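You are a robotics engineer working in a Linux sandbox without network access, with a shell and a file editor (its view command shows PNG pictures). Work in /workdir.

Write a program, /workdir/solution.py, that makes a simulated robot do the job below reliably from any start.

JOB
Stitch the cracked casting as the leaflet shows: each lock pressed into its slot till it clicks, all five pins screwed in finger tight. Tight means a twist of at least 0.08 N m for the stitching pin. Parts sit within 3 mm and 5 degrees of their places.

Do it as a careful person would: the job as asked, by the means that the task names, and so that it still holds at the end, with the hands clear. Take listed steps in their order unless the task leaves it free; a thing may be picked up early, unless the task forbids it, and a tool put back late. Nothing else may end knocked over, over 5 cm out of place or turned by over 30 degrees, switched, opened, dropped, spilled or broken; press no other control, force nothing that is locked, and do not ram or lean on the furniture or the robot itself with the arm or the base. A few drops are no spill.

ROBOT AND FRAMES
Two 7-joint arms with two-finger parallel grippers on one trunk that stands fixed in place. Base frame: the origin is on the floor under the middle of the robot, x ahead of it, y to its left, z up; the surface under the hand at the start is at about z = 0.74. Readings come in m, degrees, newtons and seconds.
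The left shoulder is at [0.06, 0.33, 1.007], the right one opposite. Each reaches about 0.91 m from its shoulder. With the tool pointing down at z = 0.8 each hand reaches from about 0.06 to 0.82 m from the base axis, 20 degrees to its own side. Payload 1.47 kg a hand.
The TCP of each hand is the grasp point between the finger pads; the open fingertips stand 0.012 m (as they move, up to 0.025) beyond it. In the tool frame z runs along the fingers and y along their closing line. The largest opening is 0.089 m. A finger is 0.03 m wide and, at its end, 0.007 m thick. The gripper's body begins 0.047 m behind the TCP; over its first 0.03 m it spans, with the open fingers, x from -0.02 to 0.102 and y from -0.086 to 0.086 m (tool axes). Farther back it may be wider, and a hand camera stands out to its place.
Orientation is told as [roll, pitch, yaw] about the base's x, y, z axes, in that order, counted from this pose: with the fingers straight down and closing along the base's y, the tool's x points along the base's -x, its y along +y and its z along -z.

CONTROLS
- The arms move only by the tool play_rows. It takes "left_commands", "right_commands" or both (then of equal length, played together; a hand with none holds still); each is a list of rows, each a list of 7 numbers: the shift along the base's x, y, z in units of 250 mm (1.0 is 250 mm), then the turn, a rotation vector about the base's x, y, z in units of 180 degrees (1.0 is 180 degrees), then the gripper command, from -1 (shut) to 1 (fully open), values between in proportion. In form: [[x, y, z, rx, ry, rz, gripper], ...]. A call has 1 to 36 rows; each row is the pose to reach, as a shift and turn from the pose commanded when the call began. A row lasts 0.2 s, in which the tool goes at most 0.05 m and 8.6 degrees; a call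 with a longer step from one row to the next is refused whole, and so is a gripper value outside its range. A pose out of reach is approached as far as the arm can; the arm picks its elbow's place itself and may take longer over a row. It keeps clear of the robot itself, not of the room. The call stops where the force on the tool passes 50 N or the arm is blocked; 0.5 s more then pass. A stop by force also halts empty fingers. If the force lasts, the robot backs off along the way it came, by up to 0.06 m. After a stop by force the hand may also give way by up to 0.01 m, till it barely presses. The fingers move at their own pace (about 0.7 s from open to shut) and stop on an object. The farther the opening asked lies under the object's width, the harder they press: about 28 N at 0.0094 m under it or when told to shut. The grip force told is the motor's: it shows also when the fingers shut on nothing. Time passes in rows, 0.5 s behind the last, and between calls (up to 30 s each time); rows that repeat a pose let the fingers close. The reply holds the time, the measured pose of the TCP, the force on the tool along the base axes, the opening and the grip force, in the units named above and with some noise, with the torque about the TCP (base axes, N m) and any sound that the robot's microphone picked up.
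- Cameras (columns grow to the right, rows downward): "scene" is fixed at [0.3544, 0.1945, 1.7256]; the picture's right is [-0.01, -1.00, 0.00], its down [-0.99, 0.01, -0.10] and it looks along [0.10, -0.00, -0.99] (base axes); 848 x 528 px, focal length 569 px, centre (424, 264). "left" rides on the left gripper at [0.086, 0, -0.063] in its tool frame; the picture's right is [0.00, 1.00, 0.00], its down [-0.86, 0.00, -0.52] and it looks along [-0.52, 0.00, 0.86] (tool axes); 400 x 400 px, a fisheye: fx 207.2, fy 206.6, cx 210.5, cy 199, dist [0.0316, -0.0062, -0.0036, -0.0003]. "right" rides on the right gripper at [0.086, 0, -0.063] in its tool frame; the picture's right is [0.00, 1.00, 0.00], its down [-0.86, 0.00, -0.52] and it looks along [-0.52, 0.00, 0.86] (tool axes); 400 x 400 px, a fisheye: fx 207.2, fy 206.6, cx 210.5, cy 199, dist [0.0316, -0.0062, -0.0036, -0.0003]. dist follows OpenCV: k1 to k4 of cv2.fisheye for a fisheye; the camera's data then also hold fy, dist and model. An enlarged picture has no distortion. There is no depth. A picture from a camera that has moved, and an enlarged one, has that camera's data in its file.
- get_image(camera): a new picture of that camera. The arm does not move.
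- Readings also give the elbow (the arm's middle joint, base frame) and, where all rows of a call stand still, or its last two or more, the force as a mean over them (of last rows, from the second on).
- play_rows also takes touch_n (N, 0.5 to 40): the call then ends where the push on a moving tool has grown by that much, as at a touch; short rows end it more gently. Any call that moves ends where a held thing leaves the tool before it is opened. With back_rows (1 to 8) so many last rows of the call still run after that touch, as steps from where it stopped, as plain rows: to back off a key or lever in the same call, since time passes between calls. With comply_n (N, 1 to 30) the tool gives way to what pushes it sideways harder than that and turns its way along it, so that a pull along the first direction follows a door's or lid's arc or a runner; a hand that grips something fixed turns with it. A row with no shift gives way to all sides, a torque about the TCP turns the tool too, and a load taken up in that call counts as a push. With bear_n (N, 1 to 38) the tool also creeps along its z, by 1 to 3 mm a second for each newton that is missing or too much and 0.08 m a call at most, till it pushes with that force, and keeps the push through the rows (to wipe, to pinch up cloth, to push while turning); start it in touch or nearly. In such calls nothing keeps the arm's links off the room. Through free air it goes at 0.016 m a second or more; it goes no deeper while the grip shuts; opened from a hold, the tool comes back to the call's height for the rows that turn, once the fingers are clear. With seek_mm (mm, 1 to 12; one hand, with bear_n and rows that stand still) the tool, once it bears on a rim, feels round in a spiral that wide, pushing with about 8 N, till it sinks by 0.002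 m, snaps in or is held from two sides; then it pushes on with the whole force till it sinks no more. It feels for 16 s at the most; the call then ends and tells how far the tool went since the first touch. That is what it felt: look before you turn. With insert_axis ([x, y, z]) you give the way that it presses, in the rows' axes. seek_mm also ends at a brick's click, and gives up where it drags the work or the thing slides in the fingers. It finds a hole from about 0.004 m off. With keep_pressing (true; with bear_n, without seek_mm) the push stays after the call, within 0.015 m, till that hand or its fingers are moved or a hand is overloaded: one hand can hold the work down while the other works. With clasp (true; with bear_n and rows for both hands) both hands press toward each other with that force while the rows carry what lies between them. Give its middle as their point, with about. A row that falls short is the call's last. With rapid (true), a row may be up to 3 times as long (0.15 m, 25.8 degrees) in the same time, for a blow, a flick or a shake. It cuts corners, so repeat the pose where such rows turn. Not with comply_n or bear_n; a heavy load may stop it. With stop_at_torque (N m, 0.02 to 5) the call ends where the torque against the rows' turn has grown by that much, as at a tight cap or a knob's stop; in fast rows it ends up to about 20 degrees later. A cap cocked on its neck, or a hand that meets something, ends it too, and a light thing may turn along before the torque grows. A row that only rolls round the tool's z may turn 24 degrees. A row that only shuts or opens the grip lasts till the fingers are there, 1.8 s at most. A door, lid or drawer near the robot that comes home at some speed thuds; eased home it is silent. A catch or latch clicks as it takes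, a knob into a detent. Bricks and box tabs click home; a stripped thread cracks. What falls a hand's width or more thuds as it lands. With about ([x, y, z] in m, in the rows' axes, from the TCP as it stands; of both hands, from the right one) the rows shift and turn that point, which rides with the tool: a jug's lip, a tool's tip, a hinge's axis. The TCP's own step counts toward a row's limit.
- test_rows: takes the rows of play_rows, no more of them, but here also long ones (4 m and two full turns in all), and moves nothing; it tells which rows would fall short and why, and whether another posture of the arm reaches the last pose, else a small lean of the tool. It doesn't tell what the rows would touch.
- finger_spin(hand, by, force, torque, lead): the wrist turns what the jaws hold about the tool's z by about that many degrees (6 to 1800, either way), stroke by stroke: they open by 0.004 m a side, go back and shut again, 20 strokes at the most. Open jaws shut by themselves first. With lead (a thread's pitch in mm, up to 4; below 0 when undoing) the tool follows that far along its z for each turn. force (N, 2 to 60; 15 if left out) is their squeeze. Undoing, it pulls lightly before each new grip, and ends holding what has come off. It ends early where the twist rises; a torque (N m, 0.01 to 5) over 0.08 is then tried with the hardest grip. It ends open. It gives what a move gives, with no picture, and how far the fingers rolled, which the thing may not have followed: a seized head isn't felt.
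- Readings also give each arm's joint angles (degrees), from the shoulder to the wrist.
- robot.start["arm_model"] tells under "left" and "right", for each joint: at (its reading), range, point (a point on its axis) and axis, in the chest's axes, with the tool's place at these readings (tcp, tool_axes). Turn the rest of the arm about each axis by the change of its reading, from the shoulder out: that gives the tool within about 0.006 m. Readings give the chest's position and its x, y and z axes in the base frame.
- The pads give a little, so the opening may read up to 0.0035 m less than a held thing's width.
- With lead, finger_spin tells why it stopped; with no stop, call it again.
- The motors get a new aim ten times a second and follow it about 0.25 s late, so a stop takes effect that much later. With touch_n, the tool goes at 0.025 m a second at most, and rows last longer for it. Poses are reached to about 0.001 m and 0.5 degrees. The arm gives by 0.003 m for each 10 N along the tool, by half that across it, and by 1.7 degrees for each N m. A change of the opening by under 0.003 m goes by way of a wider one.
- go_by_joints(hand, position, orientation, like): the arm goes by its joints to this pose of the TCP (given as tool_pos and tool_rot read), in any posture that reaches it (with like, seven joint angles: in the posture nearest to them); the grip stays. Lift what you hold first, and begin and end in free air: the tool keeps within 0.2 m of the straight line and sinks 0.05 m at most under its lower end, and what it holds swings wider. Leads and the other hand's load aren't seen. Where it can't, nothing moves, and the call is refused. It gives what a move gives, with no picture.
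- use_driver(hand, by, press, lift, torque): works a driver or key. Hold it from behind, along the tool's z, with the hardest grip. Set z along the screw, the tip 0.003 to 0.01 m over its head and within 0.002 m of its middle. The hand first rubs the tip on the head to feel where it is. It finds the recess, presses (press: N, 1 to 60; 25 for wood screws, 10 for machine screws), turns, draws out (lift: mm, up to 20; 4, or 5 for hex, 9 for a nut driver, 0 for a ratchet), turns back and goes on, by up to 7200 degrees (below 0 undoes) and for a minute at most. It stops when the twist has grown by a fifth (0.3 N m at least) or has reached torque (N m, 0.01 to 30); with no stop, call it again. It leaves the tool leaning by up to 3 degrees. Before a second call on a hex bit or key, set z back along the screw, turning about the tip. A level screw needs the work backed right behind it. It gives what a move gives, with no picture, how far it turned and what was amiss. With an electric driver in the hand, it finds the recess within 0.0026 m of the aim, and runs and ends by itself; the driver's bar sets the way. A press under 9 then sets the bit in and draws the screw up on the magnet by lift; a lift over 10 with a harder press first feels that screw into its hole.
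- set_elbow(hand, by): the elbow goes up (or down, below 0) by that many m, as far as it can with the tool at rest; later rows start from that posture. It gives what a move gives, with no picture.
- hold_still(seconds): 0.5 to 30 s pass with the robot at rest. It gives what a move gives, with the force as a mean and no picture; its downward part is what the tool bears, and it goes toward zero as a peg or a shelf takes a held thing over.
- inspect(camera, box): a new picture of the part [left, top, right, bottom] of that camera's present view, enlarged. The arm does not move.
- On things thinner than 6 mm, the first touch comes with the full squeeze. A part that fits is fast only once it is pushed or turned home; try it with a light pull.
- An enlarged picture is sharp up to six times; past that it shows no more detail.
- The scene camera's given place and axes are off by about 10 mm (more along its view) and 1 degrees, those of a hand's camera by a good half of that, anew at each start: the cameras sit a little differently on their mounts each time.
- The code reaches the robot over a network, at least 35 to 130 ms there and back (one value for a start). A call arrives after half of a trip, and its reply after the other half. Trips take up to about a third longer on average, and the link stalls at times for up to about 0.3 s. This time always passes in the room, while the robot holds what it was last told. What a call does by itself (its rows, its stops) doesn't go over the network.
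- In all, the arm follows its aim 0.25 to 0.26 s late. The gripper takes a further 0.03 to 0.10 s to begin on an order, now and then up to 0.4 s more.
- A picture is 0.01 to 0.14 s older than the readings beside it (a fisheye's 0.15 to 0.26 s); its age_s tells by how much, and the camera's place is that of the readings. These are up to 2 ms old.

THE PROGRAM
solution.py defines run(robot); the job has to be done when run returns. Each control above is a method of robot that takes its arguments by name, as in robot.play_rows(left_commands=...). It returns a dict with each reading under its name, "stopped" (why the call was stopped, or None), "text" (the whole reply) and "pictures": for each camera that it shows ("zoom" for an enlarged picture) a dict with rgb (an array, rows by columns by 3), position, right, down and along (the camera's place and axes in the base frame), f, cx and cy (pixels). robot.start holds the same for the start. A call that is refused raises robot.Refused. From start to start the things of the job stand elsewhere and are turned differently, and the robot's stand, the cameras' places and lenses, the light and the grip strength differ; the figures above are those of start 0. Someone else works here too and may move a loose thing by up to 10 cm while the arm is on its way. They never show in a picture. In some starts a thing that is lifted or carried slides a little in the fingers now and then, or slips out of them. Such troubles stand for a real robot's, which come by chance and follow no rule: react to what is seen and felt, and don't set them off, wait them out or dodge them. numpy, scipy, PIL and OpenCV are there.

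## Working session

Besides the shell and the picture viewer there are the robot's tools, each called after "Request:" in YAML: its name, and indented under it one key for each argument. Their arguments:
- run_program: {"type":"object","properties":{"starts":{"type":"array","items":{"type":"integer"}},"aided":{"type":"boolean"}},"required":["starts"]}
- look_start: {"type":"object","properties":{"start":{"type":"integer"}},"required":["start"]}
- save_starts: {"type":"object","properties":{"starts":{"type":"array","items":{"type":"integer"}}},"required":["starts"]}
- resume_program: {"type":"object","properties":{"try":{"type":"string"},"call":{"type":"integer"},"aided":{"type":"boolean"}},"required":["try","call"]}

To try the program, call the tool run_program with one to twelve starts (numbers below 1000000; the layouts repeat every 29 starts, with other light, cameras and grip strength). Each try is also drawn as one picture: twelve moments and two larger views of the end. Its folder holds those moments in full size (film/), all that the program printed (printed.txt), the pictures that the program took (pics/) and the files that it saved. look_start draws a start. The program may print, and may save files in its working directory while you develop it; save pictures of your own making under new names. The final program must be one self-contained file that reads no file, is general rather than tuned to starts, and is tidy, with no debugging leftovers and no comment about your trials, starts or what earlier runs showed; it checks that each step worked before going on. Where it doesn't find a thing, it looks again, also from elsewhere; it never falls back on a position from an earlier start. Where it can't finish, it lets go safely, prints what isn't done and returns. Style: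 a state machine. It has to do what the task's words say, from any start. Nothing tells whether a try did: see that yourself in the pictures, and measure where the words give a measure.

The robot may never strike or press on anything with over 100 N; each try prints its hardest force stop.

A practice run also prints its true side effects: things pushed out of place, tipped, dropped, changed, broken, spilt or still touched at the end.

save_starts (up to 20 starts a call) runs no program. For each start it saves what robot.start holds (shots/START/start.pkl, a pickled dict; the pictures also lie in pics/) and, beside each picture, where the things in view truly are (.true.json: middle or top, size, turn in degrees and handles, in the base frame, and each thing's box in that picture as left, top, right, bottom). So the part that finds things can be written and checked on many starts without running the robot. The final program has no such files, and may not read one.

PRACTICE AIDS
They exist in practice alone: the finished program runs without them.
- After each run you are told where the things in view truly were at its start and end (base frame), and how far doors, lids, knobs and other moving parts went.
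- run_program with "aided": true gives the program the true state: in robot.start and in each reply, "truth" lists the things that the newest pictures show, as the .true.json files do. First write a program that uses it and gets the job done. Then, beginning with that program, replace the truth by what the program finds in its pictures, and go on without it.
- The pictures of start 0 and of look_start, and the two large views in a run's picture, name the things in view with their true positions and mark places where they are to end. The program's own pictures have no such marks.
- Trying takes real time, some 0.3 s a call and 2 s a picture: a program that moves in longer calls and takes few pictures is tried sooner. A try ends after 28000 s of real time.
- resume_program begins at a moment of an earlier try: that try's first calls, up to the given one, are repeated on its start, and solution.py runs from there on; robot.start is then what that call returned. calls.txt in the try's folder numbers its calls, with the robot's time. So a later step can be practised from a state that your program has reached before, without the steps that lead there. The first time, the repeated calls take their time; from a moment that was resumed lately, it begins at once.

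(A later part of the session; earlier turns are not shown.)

Request:
run_program:
  starts: [0,27,14]
  aided: true

```text
start 0: the program ran to its end; ended at 155 s after 111 calls; force stops 0; side effects: none; picture: runs/011_start0/film.png
truly, at the start (base frame, m): medium stitching lock middle [0.514, 0.322, 0.748], turned -88.0 degrees; long stitching lock middle [0.621, 0.454, 0.748], turned 42.0 degrees; long stitching lock middle [0.416, 0.403, 0.748], turned 177.0 degrees; medium stitching lock middle [0.442, 0.308, 0.748], turned 174.0 degrees; short stitching lock middle [0.461, 0.22, 0.748], turned 82.0 degrees; short stitching lock middle [0.513, 0.424, 0.748], turned -175.0 degrees; stitching pin middle [0.626, -0.007, 0.759], turned -161.0 degrees; stitching pin middle [0.44, -0.104, 0.759], turned 104.0 degrees; stitching pin middle [0.481, 0.036, 0.759], turned -62.0 degrees; stitching pin middle [0.677, 0.169, 0.759], turned 10.0 degrees; stitching pin middle [0.411, 0.111, 0.759], turned 9.0 degrees; pin rack middle [0.592, -0.065, 0.749], turned -90.0 degrees; cracked casting middle [0.582, 0.17, 0.753], turned -90.0 degrees; brass wire wheel middle [0.427, -0.247, 0.747], turned -56.0 degrees; brass wire wheel middle [0.532, -0.247, 0.747], turned -39.0 degrees; red nylon wheel middle [0.427, -0.341, 0.747], turned -22.0 degrees
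truly, at the end (base frame, m): medium stitching lock middle [0.514, 0.322, 0.748], turned -88.0 degrees; long stitching lock middle [0.58, 0.191, 0.765], turned -90.0 degrees; long stitching lock middle [0.578, 0.233, 0.765], turned 90.0 degrees; medium stitching lock middle [0.442, 0.308, 0.748], turned 174.0 degrees; short stitching lock middle [0.461, 0.22, 0.748], turned 82.0 degrees; short stitching lock middle [0.513, 0.424, 0.748], turned -175.0 degrees; stitching pin middle [0.626, -0.007, 0.759], turned -161.0 degrees; stitching pin middle [0.44, -0.104, 0.759], turned 104.0 degrees; stitching pin middle [0.481, 0.036, 0.759], turned -62.0 degrees; stitching pin middle [0.677, 0.169, 0.759], turned 10.0 degrees; stitching pin middle [0.411, 0.111, 0.759], turned 9.0 degrees; steel wire wheel middle [0.427, -0.435, 0.747], turned -73.0 degrees; brush head gearbox middle [0.5, -0.585, 0.81], turned -90.0 degrees; red nylon wheel middle [0.427, -0.341, 0.747], turned -22.0 degrees; red nylon wheel middle [0.532, -0.435, 0.747], turned -5.0 degrees; spacer collar middle [0.397, -0.72, 0.747], turned -90.0 degrees
INSERT: the long lock stopped 0.5 mm deep
Not done: medium lock 1, medium lock 2, short lock 1, short lock 2, pin 1, pin 2, pin 3, pin 4, pin 5

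start 27: the program ran to its end; ended at 201 s after 159 calls; force stops 0; side effects: none; picture: runs/011_start27/film.png
truly, at the start (base frame, m): medium stitching lock middle [0.372, 0.19, 0.748], turned -82.0 degrees; long stitching lock middle [0.612, 0.41, 0.748], turned -163.0 degrees; long stitching lock middle [0.638, 0.223, 0.748], turned -171.0 degrees; medium stitching lock middle [0.682, 0.388, 0.748], turned -97.0 degrees; short stitching lock middle [0.651, 0.143, 0.748], turned -179.0 degrees; short stitching lock middle [0.47, 0.347, 0.748], turned 172.0 degrees; stitching pin middle [0.373, -0.033, 0.759], turned 7.0 degrees; stitching pin middle [0.423, 0.13, 0.759], turned 69.0 degrees; stitching pin middle [0.516, -0.068, 0.758], turned 115.0 degrees; stitching pin middle [0.659, -0.114, 0.759], turned -32.0 degrees; stitching pin middle [0.659, -0.006, 0.759], turned -160.0 degrees; pin rack middle [0.503, -0.11, 0.749], turned -110.0 degrees; cracked casting middle [0.532, 0.12, 0.753], turned -90.0 degrees; brass wire wheel middle [0.482, -0.297, 0.747], turned -39.0 degrees; brass wire wheel middle [0.377, -0.297, 0.747], turned -56.0 degrees; steel wire wheel middle [0.482, -0.391, 0.747], turned -90.0 degrees
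truly, at the end (base frame, m): medium stitching lock middle [0.372, 0.19, 0.748], turned -82.0 degrees; long stitching lock middle [0.53, 0.141, 0.765], turned 90.0 degrees; long stitching lock middle [0.528, 0.183, 0.765], turned 90.0 degrees; medium stitching lock middle [0.682, 0.388, 0.748], turned -97.0 degrees; short stitching lock middle [0.651, 0.143, 0.748], turned -179.0 degrees; short stitching lock middle [0.47, 0.347, 0.748], turned 172.0 degrees; stitching pin middle [0.373, -0.033, 0.759], turned 7.0 degrees; stitching pin middle [0.423, 0.13, 0.759], turned 69.0 degrees; stitching pin middle [0.516, -0.068, 0.758], turned 115.0 degrees; stitching pin middle [0.659, -0.114, 0.759], turned -32.0 degrees; stitching pin middle [0.659, -0.006, 0.759], turned -160.0 degrees; steel wire wheel middle [0.377, -0.485, 0.747], turned -73.0 degrees; red nylon wheel middle [0.377, -0.391, 0.747], turned -22.0 degrees; red nylon wheel middle [0.482, -0.485, 0.747], turned -5.0 degrees; brush head gearbox middle [0.45, -0.635, 0.81], turned -90.0 degrees; steel wire wheel middle [0.482, -0.391, 0.747], turned -90.0 degrees
INSERT: the long lock stopped 2.0 mm deep
PICK: the long lock has slipped out
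CARRY: the long lock has slipped out
INSERT: the long lock stopped 2.3 mm deep
Not done: medium lock 1, medium lock 2, short lock 1, short lock 2, pin 1, pin 2, pin 3, pin 4, pin 5

start 14: the program ran to its end; ended at 151 s after 120 calls; force stops 0; side effects: none; picture: runs/011_start14/film.png
truly, at the start (base frame, m): medium stitching lock middle [0.687, 0.32, 0.748], turned -138.0 degrees; long stitching lock middle [0.652, 0.402, 0.748], turned 112.0 degrees; long stitching lock middle [0.762, 0.434, 0.748], turned 117.0 degrees; medium stitching lock middle [0.48, 0.14, 0.748], turned 43.0 degrees; short stitching lock middle [0.551, 0.256, 0.748], turned -126.0 degrees; short stitching lock middle [0.523, 0.425, 0.748], turned 32.0 degrees; stitching pin middle [0.504, -0.15, 0.759], turned -127.0 degrees; stitching pin middle [0.826, -0.172, 0.759], turned -98.0 degrees; stitching pin middle [0.688, -0.254, 0.759], turned 103.0 degrees; stitching pin middle [0.648, -0.25, 0.759], turned 69.0 degrees; stitching pin middle [0.45, -0.198, 0.759], turned -54.0 degrees; steel wire wheel middle [0.477, -0.535, 0.747], turned -73.0 degrees; red nylon wheel middle [0.477, -0.441, 0.747], turned -22.0 degrees; brush head gearbox middle [0.55, -0.685, 0.81], turned -90.0 degrees; red nylon wheel middle [0.582, -0.535, 0.747], turned -5.0 degrees; steel wire wheel middle [0.582, -0.441, 0.747], turned -90.0 degrees
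truly, at the end (base frame, m): medium stitching lock middle [0.687, 0.32, 0.748], turned -138.0 degrees; long stitching lock middle [0.628, 0.133, 0.765], turned 90.0 degrees; long stitching lock middle [0.63, 0.091, 0.765], turned 90.0 degrees; medium stitching lock middle [0.48, 0.14, 0.748], turned 43.0 degrees; short stitching lock middle [0.551, 0.256, 0.748], turned -126.0 degrees; short stitching lock middle [0.523, 0.425, 0.748], turned 32.0 degrees; stitching pin middle [0.504, -0.15, 0.759], turned -127.0 degrees; stitching pin middle [0.826, -0.172, 0.759], turned -98.0 degrees; stitching pin middle [0.688, -0.254, 0.759], turned 103.0 degrees; stitching pin middle [0.648, -0.25, 0.759], turned 69.0 degrees; stitching pin middle [0.45, -0.198, 0.759], turned -54.0 degrees; steel wire wheel middle [0.477, -0.535, 0.747], turned -73.0 degrees; red nylon wheel middle [0.477, -0.441, 0.747], turned -22.0 degrees; wooden caddy middle [0.417, 0.675, 0.762], turned -90.0 degrees; brass wire wheel middle [0.477, -0.347, 0.747], turned -56.0 degrees; red nylon wheel middle [0.582, -0.535, 0.747], turned -5.0 degrees
INSERT: the long lock stopped 2.0 mm deep
Not done: medium lock 1, medium lock 2, short lock 1, short lock 2, pin 1, pin 2, pin 3, pin 4, pin 5
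```

```bash
cd /workdir; ls; ls runs; wc -l src/*; cat dev/build.py; cat dev/trace.py
```

```text
dev
pics
runs
shots
solution.py
src
start0
v
003_start3
004_start0
005_start0
006_start0
007_start0
008_start0
009_start1
009_start27
009_start5
009_start9
010_start0
011_start0
011_start14
011_start27
   45 src/a_head.py
  235 src/b_geom.py
  225 src/c_view.py
  101 src/d_casting.py
  123 src/e_parts.py
  146 src/f_bench.py
  156 src/g_hand.py
  249 src/h_plan.py
  493 src/i_job.py
 1773 total
"""python3 dev/build.py [final | key=value ... | +extra.py]"""
import sys,glob
src=''.join(open(f).read() for f in sorted(glob.glob('/workdir/src/[a-z]_*.py')))
if sys.argv[1:]!=['final']:
    opt=dict(a.split('=',1) for a in sys.argv[1:] if not a.startswith('+'))
    src+=open('/workdir/dev/trace.py').read().replace('OPTIONS',repr(opt))
    for a in sys.argv[1:]:
        if a.startswith('+'): src+='\n'+open('/workdir/dev/'+a[1:]).read()
compile(src,'solution.py','exec'); open('/workdir/solution.py','w').write(src); print(len(src.splitlines()),'lines')


# ======================= development tracing (not part of the final file)
import pickle as _pk, time as _tm, traceback as _tb
_LOG = open('log.txt', 'w'); _T = [0.0]; _N = [0]; _OPT = dict(OPTIONS)
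def _p(*a):
    print('%7.1f' % _T[0], *a, file=_LOG, flush=True)
def _f(F): return '(%.4f %.4f %.4f|%s)' % (*F[:3, 3], ' '.join('%.1f' % v for v in Rotation.from_matrix(F[:3, :3]).as_euler('xyz', degrees=True)))
def _s(r): return None if r is None else '%s %s like %.2f sup %.2f' % (r.shape.name, _f(r.frame), r.likeness, r.support)
_print = print
def print(*a, **k):
    _print(*a, **k)
    if 'file' not in k: _print('%7.1f' % _T[0], '!!!', *a, file=_LOG, flush=True)
_call = Hand.call; _TRUTH = [None]
def _tcall(self, control, **kw):
    r = _call(self, control, **kw); _T[0] = r.get('t', _T[0]); _N[0] += 1; s = self.side
    if r.get('truth'): _TRUTH[0] = r['truth']
    extra = [l[:160] for l in r['text'].split('\n') if l and not l.startswith(('left_', 'right_', 'chest', 't:', 'left joints', 'right joints'))]
    if control in ('get_image', 'inspect'): return r
    if control == 'test_rows':
        if 'every row' not in r['text']: _p('   test', extra)
        return r
    n = len(kw.get(s + '_commands', []))
    _p('  ', _N[0], s[0], control[:5], n or '', {k: v for k, v in kw.items() if not k.endswith('commands') and k != 'hand' and k != 'seconds'} or '', r[s + '_tool_pos'], r[s + '_tool_rot'], 'w', r[s + '_grip_width'], 'F', r[s + '_wrist_force'], 'Mz', r[s + '_moment'][2], 'j7 %.0f/%.0f' % (self.roll, self.roll_at(self.tool)), extra or '')
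    return r
Hand.call = _tcall
_look = Hand.look; _V = [0]
def _tlook(self, point=None, radius=0.0):
    v = _look(self, point, radius); _V[0] += 1; v.n = _V[0]
    pic = dict(v.picture); pic['rgb'] = cv2.imencode('.png', np.ascontiguousarray(pic['rgb']))[1]
    _pk.dump(dict(pic=pic, tool=v.tool, opening=v.opening, lens=dict(self.lens.__dict__), point=point, side=self.side, truth=_TRUTH[0], state=_STATE[0], t=_T[0]), open('v%03d.pkl' % v.n, 'wb'))
    _p('   look', v.n, 'call', _N[0], None if point is None else np.round(point, 3))
    return v
Hand.look = _tlook
def _near(r):
    if r is None or not _TRUTH[0]: return ''
    c = [t for t in _TRUTH[0] if 'stitching' in t['name']]
    if not c: return ''
    t = min(c, key=lambda t: np.linalg.norm(t['centre'] - r.middle))
    return 'TRUE %s err %s yaw %s tilt %s' % (t['name'][:6], np.round(1000 * (r.middle - t['centre']), 1), t['yaw'], t['tilt'])
def _wrap(name, show):
    g = globals()[name]
    def w(*a, **k):
        t = _tm.process_time(); r = g(*a, **k); _p('   ' + name, show(r, a), '%.1fs' % (_tm.process_time() - t)); return r
    globals()[name] = w
_wrap('locate', lambda r, a: (_s(r), _near(r)))
_wrap('locate_held', lambda r, a: (_s(r), 'moved', np.round(1000 * (r.frame - a[1])[:3, 3] @ a[2].tool[:3, :3], 1).tolist(), np.round(turn_between(a[1], r.frame) @ a[2].tool[:3, :3], 1).tolist(), _near(r)))
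_wrap('locate_seated', lambda r, a: (_s(r), _near(r)))
_wrap('match_casting_near', lambda r, a: round(r[0], 2))
_wrap('refit_casting', lambda r, a: None if r is None else (np.round(1000 * (r - a[1])[:3, 3], 2).tolist(), round(turn_between(a[1], r)[2], 2)))
_wrap('calibrate', lambda r, a: None if r is None else (_f(r), _f(inverse(a[0].given) @ a[0].mount), a[0].gains))
_STATE = [None]
def _state(name):
    g = getattr(Job, name)
    def w(self):
        _STATE[0] = name; b = self.bench; t = _tm.process_time()
        _p('==', name.upper(), self.hand.side, 'call', _N[0], 'done', len(b.done))
        _pk.dump(dict(casting=b.casting, leaflet=b.leaflet, mat=b.mat and tuple(b.mat), rack=b.rack and tuple(b.rack), loose=[(p.shape.name, p.frame) for p in b.loose], filled=[SEATS.index(s) for s in b.filled], done=[SEATS.index(s) for s in b.done], lenses=[dict(h.lens.__dict__) for h in self.hands], hand=self.hand.side), open('b%04d_%s.pkl' % (_N[0], name), 'wb')) if name in ('choose', 'search', 'recover') else None
        try: r = g(self)
        except Trouble: raise
        except Exception: _p(_tb.format_exc()); raise
        if name in ('search', 'find_casting'): _p('   map', 'casting', _f(b.casting), 'leaflet', b.leaflet is not None and _f(b.leaflet), 'rack', b.rack and _f(b.rack.frame), 'mat', b.mat and (_f(b.mat.frame), b.mat.half), 'missing', [(s.name, n) for s, n in b.missing().items()])
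        if name in ('choose', 'examine') and r in (State.EXAMINE, State.PICK):
            G = self.grip; _p('   grip', G.hand.side, _s(G.part), 'cost %.1f width %.4f open %.3f pitch %.0f bank %.0f held' % (G.cost, G.width, G.opening, math.degrees(math.atan2(G.tool[2, 0], -G.tool[2, 2])), math.degrees(math.asin(G.tool[2, 1]))), np.round(1000 * G.held[:3, 3], 1), 'cpu %.1f' % (_tm.process_time() - t))
        if name in ('carry', 'align') and self.place: _p('   place', self.place.seat and self.place.seat.name, 'cost %.1f' % self.place.cost, _f(self.place.tool))
        if _OPT.get('stop') and eval(_OPT['stop'], globals(), dict(job=self, name=name, b=b)): return State.LEAVE if name != 'leave' else r
        return r
    setattr(Job, name, w)
for _st in State:
    if _st is not State.END: _state(_st.name.lower())
```

```bash
cd /workdir; cat src/i_job.py
```

```text
# ---------------------------------------------------------------------------- the job

class State(Enum):
    MAKE_ROOM = auto()
    FIND_CASTING = auto()
    CALIBRATE = auto()
    SEARCH = auto()
    CHOOSE = auto()
    EXAMINE = auto()
    PICK = auto()
    CARRY = auto()
    ALIGN = auto()
    INSERT = auto()
    SET_DOWN = auto()
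    PRESS = auto()
    REGRIP = auto()
    SCREW = auto()
    VERIFY = auto()
    RECOVER = auto()
    LEAVE = auto()
    END = auto()


class Job:
    """The state machine. Each state is the method of its name, which returns the next state."""

    def __init__(self, robot):
        self.hands = [Hand(robot, "left"), Hand(robot, "right")]
        self.hand = self.lead = self.hands[0]  # the one at work, and the one nearer to the casting
        self.bench = Bench()
        self.grip = self.place = self.seat = None  # the part in work, where it goes, and the seat in work
        self.aim = None  # the casting's pose as the last picture of the held part showed it
        self.holding = False
        self.lost_at = None  # where a part was last known to be before it went astray
        self.failed, self.tries, self.confirmed = [], Counter(), set()

    def run(self):
        state = State.MAKE_ROOM
        while state is not State.END:
            try:
                state = getattr(self, state.name.lower())()
            except (Trouble, ArithmeticError, ValueError, cv2.error) as trouble:
                print(f"{state.name}: {trouble}")
                self.tries["troubles"] += 1
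                if state is State.LEAVE:
                    state = State.END
                else:
                    state = State.RECOVER if self.tries["troubles"] < TROUBLES_MAX else State.LEAVE
        left = [seat.name for seat in SEATS if seat not in self.bench.done]
        print("Not done: " + ", ".join(left) if left else "All six locks are pressed in and all five pins are tight.")

    # Moves that several states make

    def count(self, what):
        self.tries[what] += 1
        return self.tries[what]

    def check_hold(self):
        if self.holding and self.hand.opening < 0.55 * min(self.grip.width, HEAD_FLATS):
            self.holding, self.lost_at = False, self.hand.tool[:3, 3]
            raise Trouble(f"the {self.grip.part.shape.name} has slipped out")

    def travel(self, goal, opening=None, then=()):
        """Go to a pose through free air; unless given, the fingers stay as they are."""
        hand = self.hand
        load = apply(self.grip.held, self.grip.part.shape.skin) if self.holding else None
        width = round(hand.opening if opening is None else opening, 3)
        route = plan_route(hand, goal, width, self.bench.obstacles(), load, then)
        hand.asked = hand.asked if opening is None else opening
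        stopped = hand.follow(route)
        self.check_hold()
        if distance(hand.tool, goal) > 0.015 or np.linalg.norm(turn_between(hand.tool, goal)) > 6:
            raise Trouble(f"the {hand.side} hand did not arrive ({stopped})")

    def withdraw(self, height):
        self.hand.move(self.hand.within_reach(lifted(self.hand.tool, height), 0.002), 0.02)
        self.check_hold()

    def let_go(self):
        if self.hand.asked < self.hand.opening - 0.002:
            self.hand.grip(min(self.hand.opening + 0.01, OPENING_MAX))
        self.holding = False

    def close_on(self, tool, width, name):
        """Come down on a pose with open fingers, and shut them on something of this width."""
        hand = self.hand
        above = lifted(tool, max((hand.tool - tool)[2, 3] - 0.004, 0.0))
        stopped = hand.follow(sweep(hand.tool, above, step=0.005) + sweep(above, tool, step=0.005), touch_n=6)
        if stopped and distance(hand.tool, tool) > 0.0025:
            raise Trouble(f"the fingers met something on their way to the {name}")
        if not stopped:
            hand.settle(tool, np.zeros(3), 0.0009)
        hand.grip(0.0)
        if not width - 0.004 < hand.opening < width + 0.0035:
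            raise Trouble(f"the fingers shut to {1000 * hand.opening:.0f} mm, not on the {name}")

    def park(self):
        self.travel(pose([0.33, 0.5 * self.hand.sign, 1.05], tool_axes(-90 * self.hand.sign)))

    def take_hand(self, hand):
        if hand is not self.hand:
            self.park()
            self.hand = hand

    def overview(self, spot, side, height=0.25):
        """A wide view from over a spot, with the camera on the gripper's left (1) or right (-1)."""
        hand = self.hand
        tool = hand.within_reach(pose([spot[0], spot[1] - 0.075 * side, TABLE + height], tool_axes(-90 * side, 10)))
        for _ in range(10):
            if gripper_gap(tool, OPENING_MAX, self.bench.obstacles()) < 0.02:
                tool = hand.pulled(tool, 0.02)
        self.travel(tool, OPENING_MAX)
        hand.steady()
        return hand.look()

    def open_seats(self):
        """The empty seats of the leaflet's present step."""
        shape = next(seat.shape for seat in SEATS if seat not in self.bench.done)
        return [seat for seat in SEATS if seat.shape is shape and seat not in self.bench.filled]

    def plan_fetch(self, hand, part, bound=math.inf):
        spots = free_spots(self.bench, self.lead, part)
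        return plan_grip(self.bench, hand, part, self.open_seats(), spots, self.failed, bound)

    # Finding things

    def make_room(self):
        self.hand = self.hands[1]
        self.park()
        self.hand = self.lead
        return State.FIND_CASTING

    def find_casting(self):
        bench, top = self.bench, TABLE + CASTING_HEIGHT
        for x, y in ((0.55, 0.22), (0.55, 0.0), (0.55, 0.45), (0.42, 0.15)):
            view = self.overview((x, y * self.hand.sign), self.hand.sign)
            score, casting = match_casting(view, np.array([*view.camera[:2, 3], top]), 0.3, range(0, 360, 6), 0.003)
            if score > 0.45:
                near = self.overview((min(casting[0, 3], 0.62), casting[1, 3] + 0.05 * self.hand.sign), self.hand.sign)
                score, casting = match_casting(near, casting[:3, 3], 0.04, heading(casting[:3, 0]) + np.arange(-5, 6), 0.002)
                if score > 0.5:
                    bench.casting = casting
                    self.lead = min(self.hands, key=lambda hand: np.linalg.norm(casting[:3, 3] - hand.shoulder))
                    balance_colours(self.hand.lens, [view, near], [casting, casting])
                    bench.map_out([view, near])
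                    return State.CALIBRATE
        self.take_hand(self.hands[self.hand is self.hands[0]])
        raise Trouble("the casting is not to be seen")

    def calibrate(self):
        """Fit the camera's mount to close views of the casting from several sides."""
        hand, bench, views = self.hand, self.bench, []
        extra = 17 * (self.count(("calibrate", hand.side)) - 1)
        for yaw, pitch, along in ((-90, 0, 0.05), (180, 0, 0.06), (180, -15, 0), (180, 20, 0), (180, 0, -0.06), (90, 0, -0.05)):
            target = bench.casting[:3, 3] + [0, along * hand.sign, 0]
            axes = tool_axes(hand.sign * (yaw + extra), pitch)
            tool = hand.within_reach(pose(target - 0.1 * axes[:, 2], axes))
            if gripper_gap(tool, 0.06, bench.obstacles()) > 0.015 and abs(hand.roll_at(tool)) < 150:
                self.travel(tool, 0.06)
                hand.steady()
                views.append(hand.look(target, 0.08))
        known = any(other.lens.calibrated for other in self.hands)
        casting = calibrate(hand.lens, views, bench.casting, 0.0003 if known else 0.012)
        if casting is None:
            raise Trouble(f"the {hand.side} camera's views of the casting do not agree")
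        bench.casting = bench.casting if known else casting
        return State.CHOOSE if known else State.SEARCH

    def stations(self):
        """Where to look from, in turn: hand, spot, the camera's side, height, and whether to be thorough."""
        centre, lead, sign = self.bench.casting[:2, 3], self.lead, self.lead.sign
        other = self.hands[lead is self.hands[0]]
        if self.lost_at is not None:
            for side in (self.hand.sign, -self.hand.sign):
                yield self.hand, self.lost_at[:2], side, 0.19, True
        for x, y in ((-0.02, -0.22), (-0.02, 0.02), (-0.02, 0.27)):
            yield lead, centre + [x, y * sign], sign * (1 if y > -0.1 else -1), 0.25, False
        for x, y in ((0.1, 0.3), (-0.14, 0.28), (-0.14, 0.0), (0.06, 0.03), (-0.14, -0.24)):
            yield lead, centre + [x, y * sign], sign * (1 if y > 0.01 else -1), 0.2, True
        for x, y in ((0.1, -0.28), (-0.1, -0.25), (0.0, -0.05)):
            yield other, centre + [x, y * sign], -sign, 0.2, True

    def scan(self, view, thorough):
        """Look closely at whatever in a wide view may be a part that is missing."""
        bench = self.bench
        bench.forget_vanished(view)
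        for colour, size in (("gold", 0.06), ("steel", 0.035)):
            seen = []
            while any(shape.colour == colour for shape in bench.missing()) and len(seen) < 16:
                spots = [spot for spot in bench.spots(view, colour, thorough)
                         if all(np.linalg.norm(spot - other) > 0.006 for other in seen)]
                if not spots:
                    break
                seen.append(spots[0])
                part = bench.sight(colour, [self.hand.look(spots[0], size)], spots[0], 0.022)
                if part is not None and all(np.linalg.norm(part.middle - other.middle) > 0.008 for other in bench.loose):
                    bench.loose.append(part)

    def search(self):
        bench, views = self.bench, []
        first = self.count("search") == 1
        for hand, spot, side, height, thorough in self.stations():
            if not bench.missing() and not (first and len(views) < 3):
                break
            self.take_hand(hand)
            if not hand.lens.calibrated:
                self.calibrate()
            views.append(self.overview(spot, side, height))
            bench.map_out(views)
            self.scan(views[-1], thorough)
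        self.lost_at = None
        return State.CHOOSE

    def choose(self):
        """Take the leaflet's next step with the hand and the part that make it easiest."""
        bench = self.bench
        if len(bench.done) == len(SEATS):
            return State.LEAVE
        shape = next(seat.shape for seat in SEATS if seat not in bench.done)
        hands = sorted(self.hands, key=lambda hand: hand is not self.hand)
        unfinished = [(hand, seat) for hand in hands for seat in SEATS if seat in bench.filled - bench.done
                      and reach_cost(hand, pose(seat.frame(bench.casting, -0.02)[:3, 3], tool_axes(180))) < 2]
        best = None
        for hand in hands:
            change = 0 if hand is self.hand else 4 if hand.lens.calibrated else 7
            if best is None and any(other is hand for other, _ in unfinished):
                self.seat = next(seat for other, seat in unfinished if other is hand)
                self.take_hand(hand)
                return State.CALIBRATE if not hand.lens.calibrated else State.REGRIP if shape is PIN else State.PRESS
            for part in bench.loose if self.open_seats() else ():
                if part.shape is shape:
                    grip = self.plan_fetch(hand, part, (math.inf if best is None else best.cost) - change)
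                    best = best if grip is None else grip._replace(cost=grip.cost + change)
        if best is None:
            if self.count(("choose", len(bench.done))) > 2:
                return State.LEAVE
            bench.loose = [part for part in bench.loose if part.shape is not shape]
            return State.SEARCH
        self.grip = best
        self.take_hand(best.hand)
        return State.EXAMINE if best.hand.lens.calibrated else State.CALIBRATE

    def examine(self):
        """Look at the chosen part from over its grip; from a second place too unless it plainly stands there."""
        hand, bench, part = self.hand, self.bench, self.grip.part
        self.failed.append(self.grip.tool)
        self.travel(lifted(self.grip.tool, HOVER), self.grip.opening, [self.grip.tool])
        self.failed.pop()
        hand.steady()
        views = [hand.look(part.middle, part.shape.radius + 0.022)]
        found = bench.sight(part.shape.colour, views, part.middle, 0.016, [part])
        if found is None or not found.stands_on_mat or found.support < 0.62:
            across = hand.tool[:3, 1] * np.sign(hand.tool[:3, 1] @ (hand.shoulder - hand.tool[:3, 3]))
            self.travel(hand.within_reach(shifted(hand.tool, 0.05 * across + 0.02 * UP), 0.008))
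            hand.steady()
            views.append(hand.look(part.middle, part.shape.radius + 0.03))
            found = bench.sight(part.shape.colour, views, part.middle, 0.026, [part])
        bench.forget(part)
        if found is None:
            self.lost_at = part.middle
            raise Trouble(f"the {part.shape.name} is not where it was")
        bench.loose.append(found)
        self.grip = self.plan_fetch(hand, found) if found.shape is part.shape else None
        if self.grip is None:
            raise Trouble(f"the {found.shape.name} here is not to be taken now")
        return State.PICK

    # Bringing a part to its seat

    def pick(self):
        hand, grip, hover = self.hand, self.grip, lifted(self.grip.tool, HOVER)
        self.failed.append(grip.tool)
        if (distance(hand.tool, hover) > 0.012 or np.linalg.norm(turn_between(hand.tool, hover)) > 7
                or abs(hand.opening - grip.opening) > 0.01):
            self.travel(hover, grip.opening, [grip.tool])
        self.bench.forget(grip.part)
        self.lost_at, hand.asked = grip.part.middle, grip.opening
        self.close_on(grip.tool, grip.width, grip.part.shape.name)
        held = pose(apply(inverse(hand.tool) @ grip.tool, grip.held[:3, 3]) * [1, 0, 1], grip.held[:3, :3])
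        self.grip, self.holding, self.lost_at = grip._replace(held=held), True, None
        self.failed.pop()
        self.tries["carry"] = self.tries["insert"] = 0
        self.withdraw(HOVER)
        return State.CARRY

    def plan_onward(self):
        self.grip = self.grip._replace(tool=self.hand.tool)
        seats = self.open_seats() if self.tries["insert"] < 4 and self.tries["carry"] < 5 else []
        spots = free_spots(self.bench, self.lead, self.grip.part)
        self.place = plan_place(self.bench, self.grip, seats, spots, self.failed)
        if self.place is None:
            raise Trouble(f"there is nowhere to put the {self.grip.part.shape.name}")

    def carry(self):
        self.count("carry")
        self.plan_onward()
        place = self.place
        self.failed.append(place.tool)
        self.travel(shifted(place.tool, UP * (0.018 + (place.seat.depth if place.seat else 0))), then=[place.tool])
        self.failed.pop()
        return State.ALIGN

    def align(self):
        """See how the part lies in the fingers, and where the seat is, in one picture."""
        hand, bench, shape, before = self.hand, self.bench, self.grip.part.shape, self.place
        hand.steady()
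        self.check_hold()
        expected = hand.tool @ self.grip.held
        view = hand.look(apply(expected, shape.middle) - 0.01 * UP, shape.radius + 0.02)
        seen = locate_held(shape, expected, view)
        if seen.sure:
            self.grip = self.grip._replace(held=straightened(shape, inverse(view.tool) @ seen.frame))
        self.plan_onward()
        if self.place.seat is not before.seat or np.linalg.norm(turn_between(hand.tool, self.place.tool)) > 25 or (
                math.hypot(*(self.place.tool - hand.tool)[:2, 3]) > 0.025):
            return State.CARRY if self.tries["carry"] < 7 else State.SET_DOWN
        if self.place.seat is None:
            return State.SET_DOWN
        hidden = view.cover(shape.pieces, seen.frame)
        for other, frame in bench.parts():
            hidden |= view.cover(other.pieces, frame)
        rims = [seat.rim for seat in SEATS if seat not in bench.filled]
        casting = refit_casting(view, bench.casting, rims, cv2.dilate(hidden, np.ones((9, 9), np.uint8)))
        self.aim = bench.casting if casting is None else casting
        return State.INSERT

    def depth_of_held(self):
        """How far the held part reaches under the casting's top."""
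        lowest = apply(self.hand.tool @ self.grip.held, self.grip.part.shape.skin)[:, 2].min()
        return self.bench.casting[2, 3] - lowest

    def insert(self):
        """Lower the part into its seat by feel."""
        hand, bench, shape, seat = self.hand, self.bench, self.grip.part.shape, self.place.seat
        attempt = self.count("insert")
        goal = self.aim @ inverse(bench.casting) @ self.place.tool
        foot = apply(self.grip.held, shape.middle) + shape.half[2] * (-UP @ goal[:3, :3])
        entry = bench.casting[2, 3] - apply(goal, foot)[2]
        above = shifted(goal, UP * (entry + 0.003))
        if not hand.move(above, 0.005, touch_n=5):
            hand.settle(above, foot, 0.0005)
            self.check_hold()
            hand.shift(-UP * ((hand.tool - goal)[2, 3] + 0.002 * (shape is PIN)), 0.0009, touch_n=4 if shape is PIN else 10)
        self.check_hold()
        if self.depth_of_held() < 0.003 and attempt > 1:
            hand.follow([hand.tool] * 3, bear_n=8, seek_mm=4, insert_axis=[0.0, 0.0, -1.0])
            self.check_hold()
        depth = self.depth_of_held()
        if depth < 0.003:
            print(f"INSERT: the {shape.name} stopped {1000 * depth:.1f} mm deep")
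            frame = shifted(hand.tool @ self.grip.held, UP * (depth - np.clip(depth, 0, 0.0005)))
            self.grip = self.grip._replace(held=inverse(hand.tool) @ frame)
            hand.shift(UP * 0.01, 0.005)
            return State.ALIGN
        self.seat, self.holding = seat, False
        bench.filled.add(seat)
        hand.clicks = 0
        if shape is PIN and ready_to_screw(self.grip.held):
            return State.SCREW
        self.let_go()
        self.withdraw(0.04 if shape is PIN else 0.02)
        return State.CHOOSE if shape is PIN else State.PRESS

    def set_down(self):
        """Put the held part on the mat, to take it up again in a better grip."""
        hand, part, place = self.hand, self.grip.part, self.place
        if place is not None and place.seat is None and distance(hand.tool, place.tool) < 0.05:
            hand.move(shifted(place.tool, 0.006 * UP), 0.005, touch_n=4) or hand.move(
                shifted(place.tool, -0.0015 * UP), 0.001, touch_n=3)
        else:
            hand.shift(UP * (TABLE - hand.tool[2, 3]), 0.004, touch_n=4)
        self.check_hold()
        self.lost_at = apply(hand.tool @ self.grip.held, part.shape.middle)
        self.let_go()
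        self.withdraw(HOVER)
        return State.SEARCH if self.count("set down") < 20 else State.LEAVE

    # Making a part fast

    def press(self):
        """Press the lock home with the shut fingertips."""
        hand, bench, seat = self.hand, self.bench, self.seat
        attempt, top = self.count(("press", seat)), bench.casting[2, 3] + LOCK_HEIGHT - SLOT_DEPTH
        yaws = heading(bench.casting[:3, 0]) + np.arange(0, 360, 90 if attempt > 2 else 180)
        above = plan_upright(bench, hand, seat, yaws, top + 0.013, 0.0)
        if above is None:
            raise Trouble(f"{seat.name} cannot be reached")
        if distance(hand.tool, above) < 0.015 and np.linalg.norm(turn_between(hand.tool, above)) < 5:
            hand.asked = 0.0
            hand.follow([above] * 3)
        else:
            self.travel(above, 0.0)
        stopped = hand.shift(-UP * 0.027, 0.0015, touch_n=min(14 + 6 * attempt, 34))
        height = hand.tool[2, 3] - fingertip(0.0) - top
        if stopped and abs(height) < 0.0015 and (hand.clicks or attempt > 1):
            self.confirmed.add(seat)
        self.withdraw(HOVER)
        return State.VERIFY

    def see_seat(self):
        """The part in the seat in work as the camera shows it now; where there is none, the seat is empty."""
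        seat, casting = self.seat, self.bench.casting
        self.hand.steady()
        middle = apply(casting, [seat.x, seat.y, 0.012 if seat.shape is PIN else 0.004])
        part = locate_seated(seat, casting, self.hand.look(middle, seat.shape.radius + 0.015))
        if part.sure:
            return part
        if self.count(("unseen", seat)) % 2 == 0:
            self.bench.filled.discard(seat)
            self.confirmed.discard(seat)
            self.lost_at = middle
        raise Trouble(f"{seat.name} does not show in its seat")

    def regrip(self):
        """Take a pin that stands in its hole by two flats, with the tool on its axis."""
        hand, bench, seat = self.hand, self.bench, self.seat
        top = seat.frame(bench.casting, seat.depth)[2, 3] + HEAD_HALF
        start = 130 - 60 * (self.tries["unseen", seat] % 3)
        tool = plan_upright(bench, hand, seat, range(0, 360, 15), top - 0.011, 0.03, start)
        if tool is None:
            raise Trouble(f"{seat.name} cannot be reached")
        self.travel(lifted(tool, 0.055), 0.03, [tool])
        pin = self.see_seat()
        top = min(pin.frame[2, 3] + HEAD_HALF, top)
        tool = plan_upright(bench, hand, seat, heading(pin.frame[:3, 0]) + np.arange(0, 360, 60), top - 0.011, 0.03)
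        if tool is None:
            raise Trouble(f"{seat.name} cannot be reached")
        self.travel(lifted(tool, 0.025))
        self.close_on(tool, HEAD_FLATS, seat.name)
        return State.SCREW

    def screw(self):
        """Run the pin down in long strokes of the wrist, then tighten it."""
        hand, seat = self.hand, self.seat
        lowest = seat.frame(self.bench.casting, seat.home_depth)[2, 3] + HEAD_HALF - 0.0125 + fingertip(HEAD_FLATS)
        if self.count(("screw", seat)) > 5:
            return State.LEAVE
        for _ in range(11):
            angle = min(hand.roll + ROLL_LIMIT, 300.0)
            sink = np.clip(hand.tool[2, 3] - lowest, 0, THREAD_PITCH * angle / 360)
            if hand.twist(-angle, sink, stop_at_torque=0.06):
                break
            hand.grip(0.024)
            hand.twist(60 * min((ROLL_LIMIT - hand.roll) // 60, 5))
            hand.grip(0.0)
            if hand.opening < 0.6 * HEAD_FLATS:
                break
        hand.grip(0.024)
        reply = hand.call("finger_spin", hand=hand.side, by=360, lead=1000 * THREAD_PITCH, torque=TIGHT_TORQUE)
        if "rose to the torque" in reply["text"]:
            self.confirmed.add(seat)
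        hand.grip(0.026)
        self.withdraw(0.055)
        return State.VERIFY

    def verify(self):
        """A part is done when it felt fast and is seen at its depth."""
        seat = self.seat
        rise = self.see_seat().frame[2, 3] - seat.frame(self.bench.casting, seat.home_depth)[2, 3]
        if seat not in self.confirmed or abs(rise) > 0.002:
            raise Trouble(f"{seat.name} is not fast yet, {1000 * rise:.1f} mm over its place")
        self.bench.done.add(seat)
        return State.CHOOSE

    # When something has gone wrong, and at the end

    def get_clear(self):
        """Let go of what is not carried, and rise from the work."""
        if not self.holding:
            self.let_go()
        if self.hand.tool[2, 3] < TABLE + 0.11:
            self.withdraw(TABLE + 0.12 - self.hand.tool[2, 3])

    def recover(self):
        self.get_clear()
        if self.holding:
            return State.CARRY if self.count("carry") < 7 else State.SET_DOWN
        if not self.hand.lens.calibrated:
            return State.CALIBRATE if any(hand.lens.calibrated for hand in self.hands) else State.FIND_CASTING
        return State.SEARCH if self.bench.missing() else State.CHOOSE

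    def leave(self):
        if self.holding:
            self.set_down()
        self.get_clear()
        self.park()
        return State.END


def run(robot):
    Job(robot).run()
```

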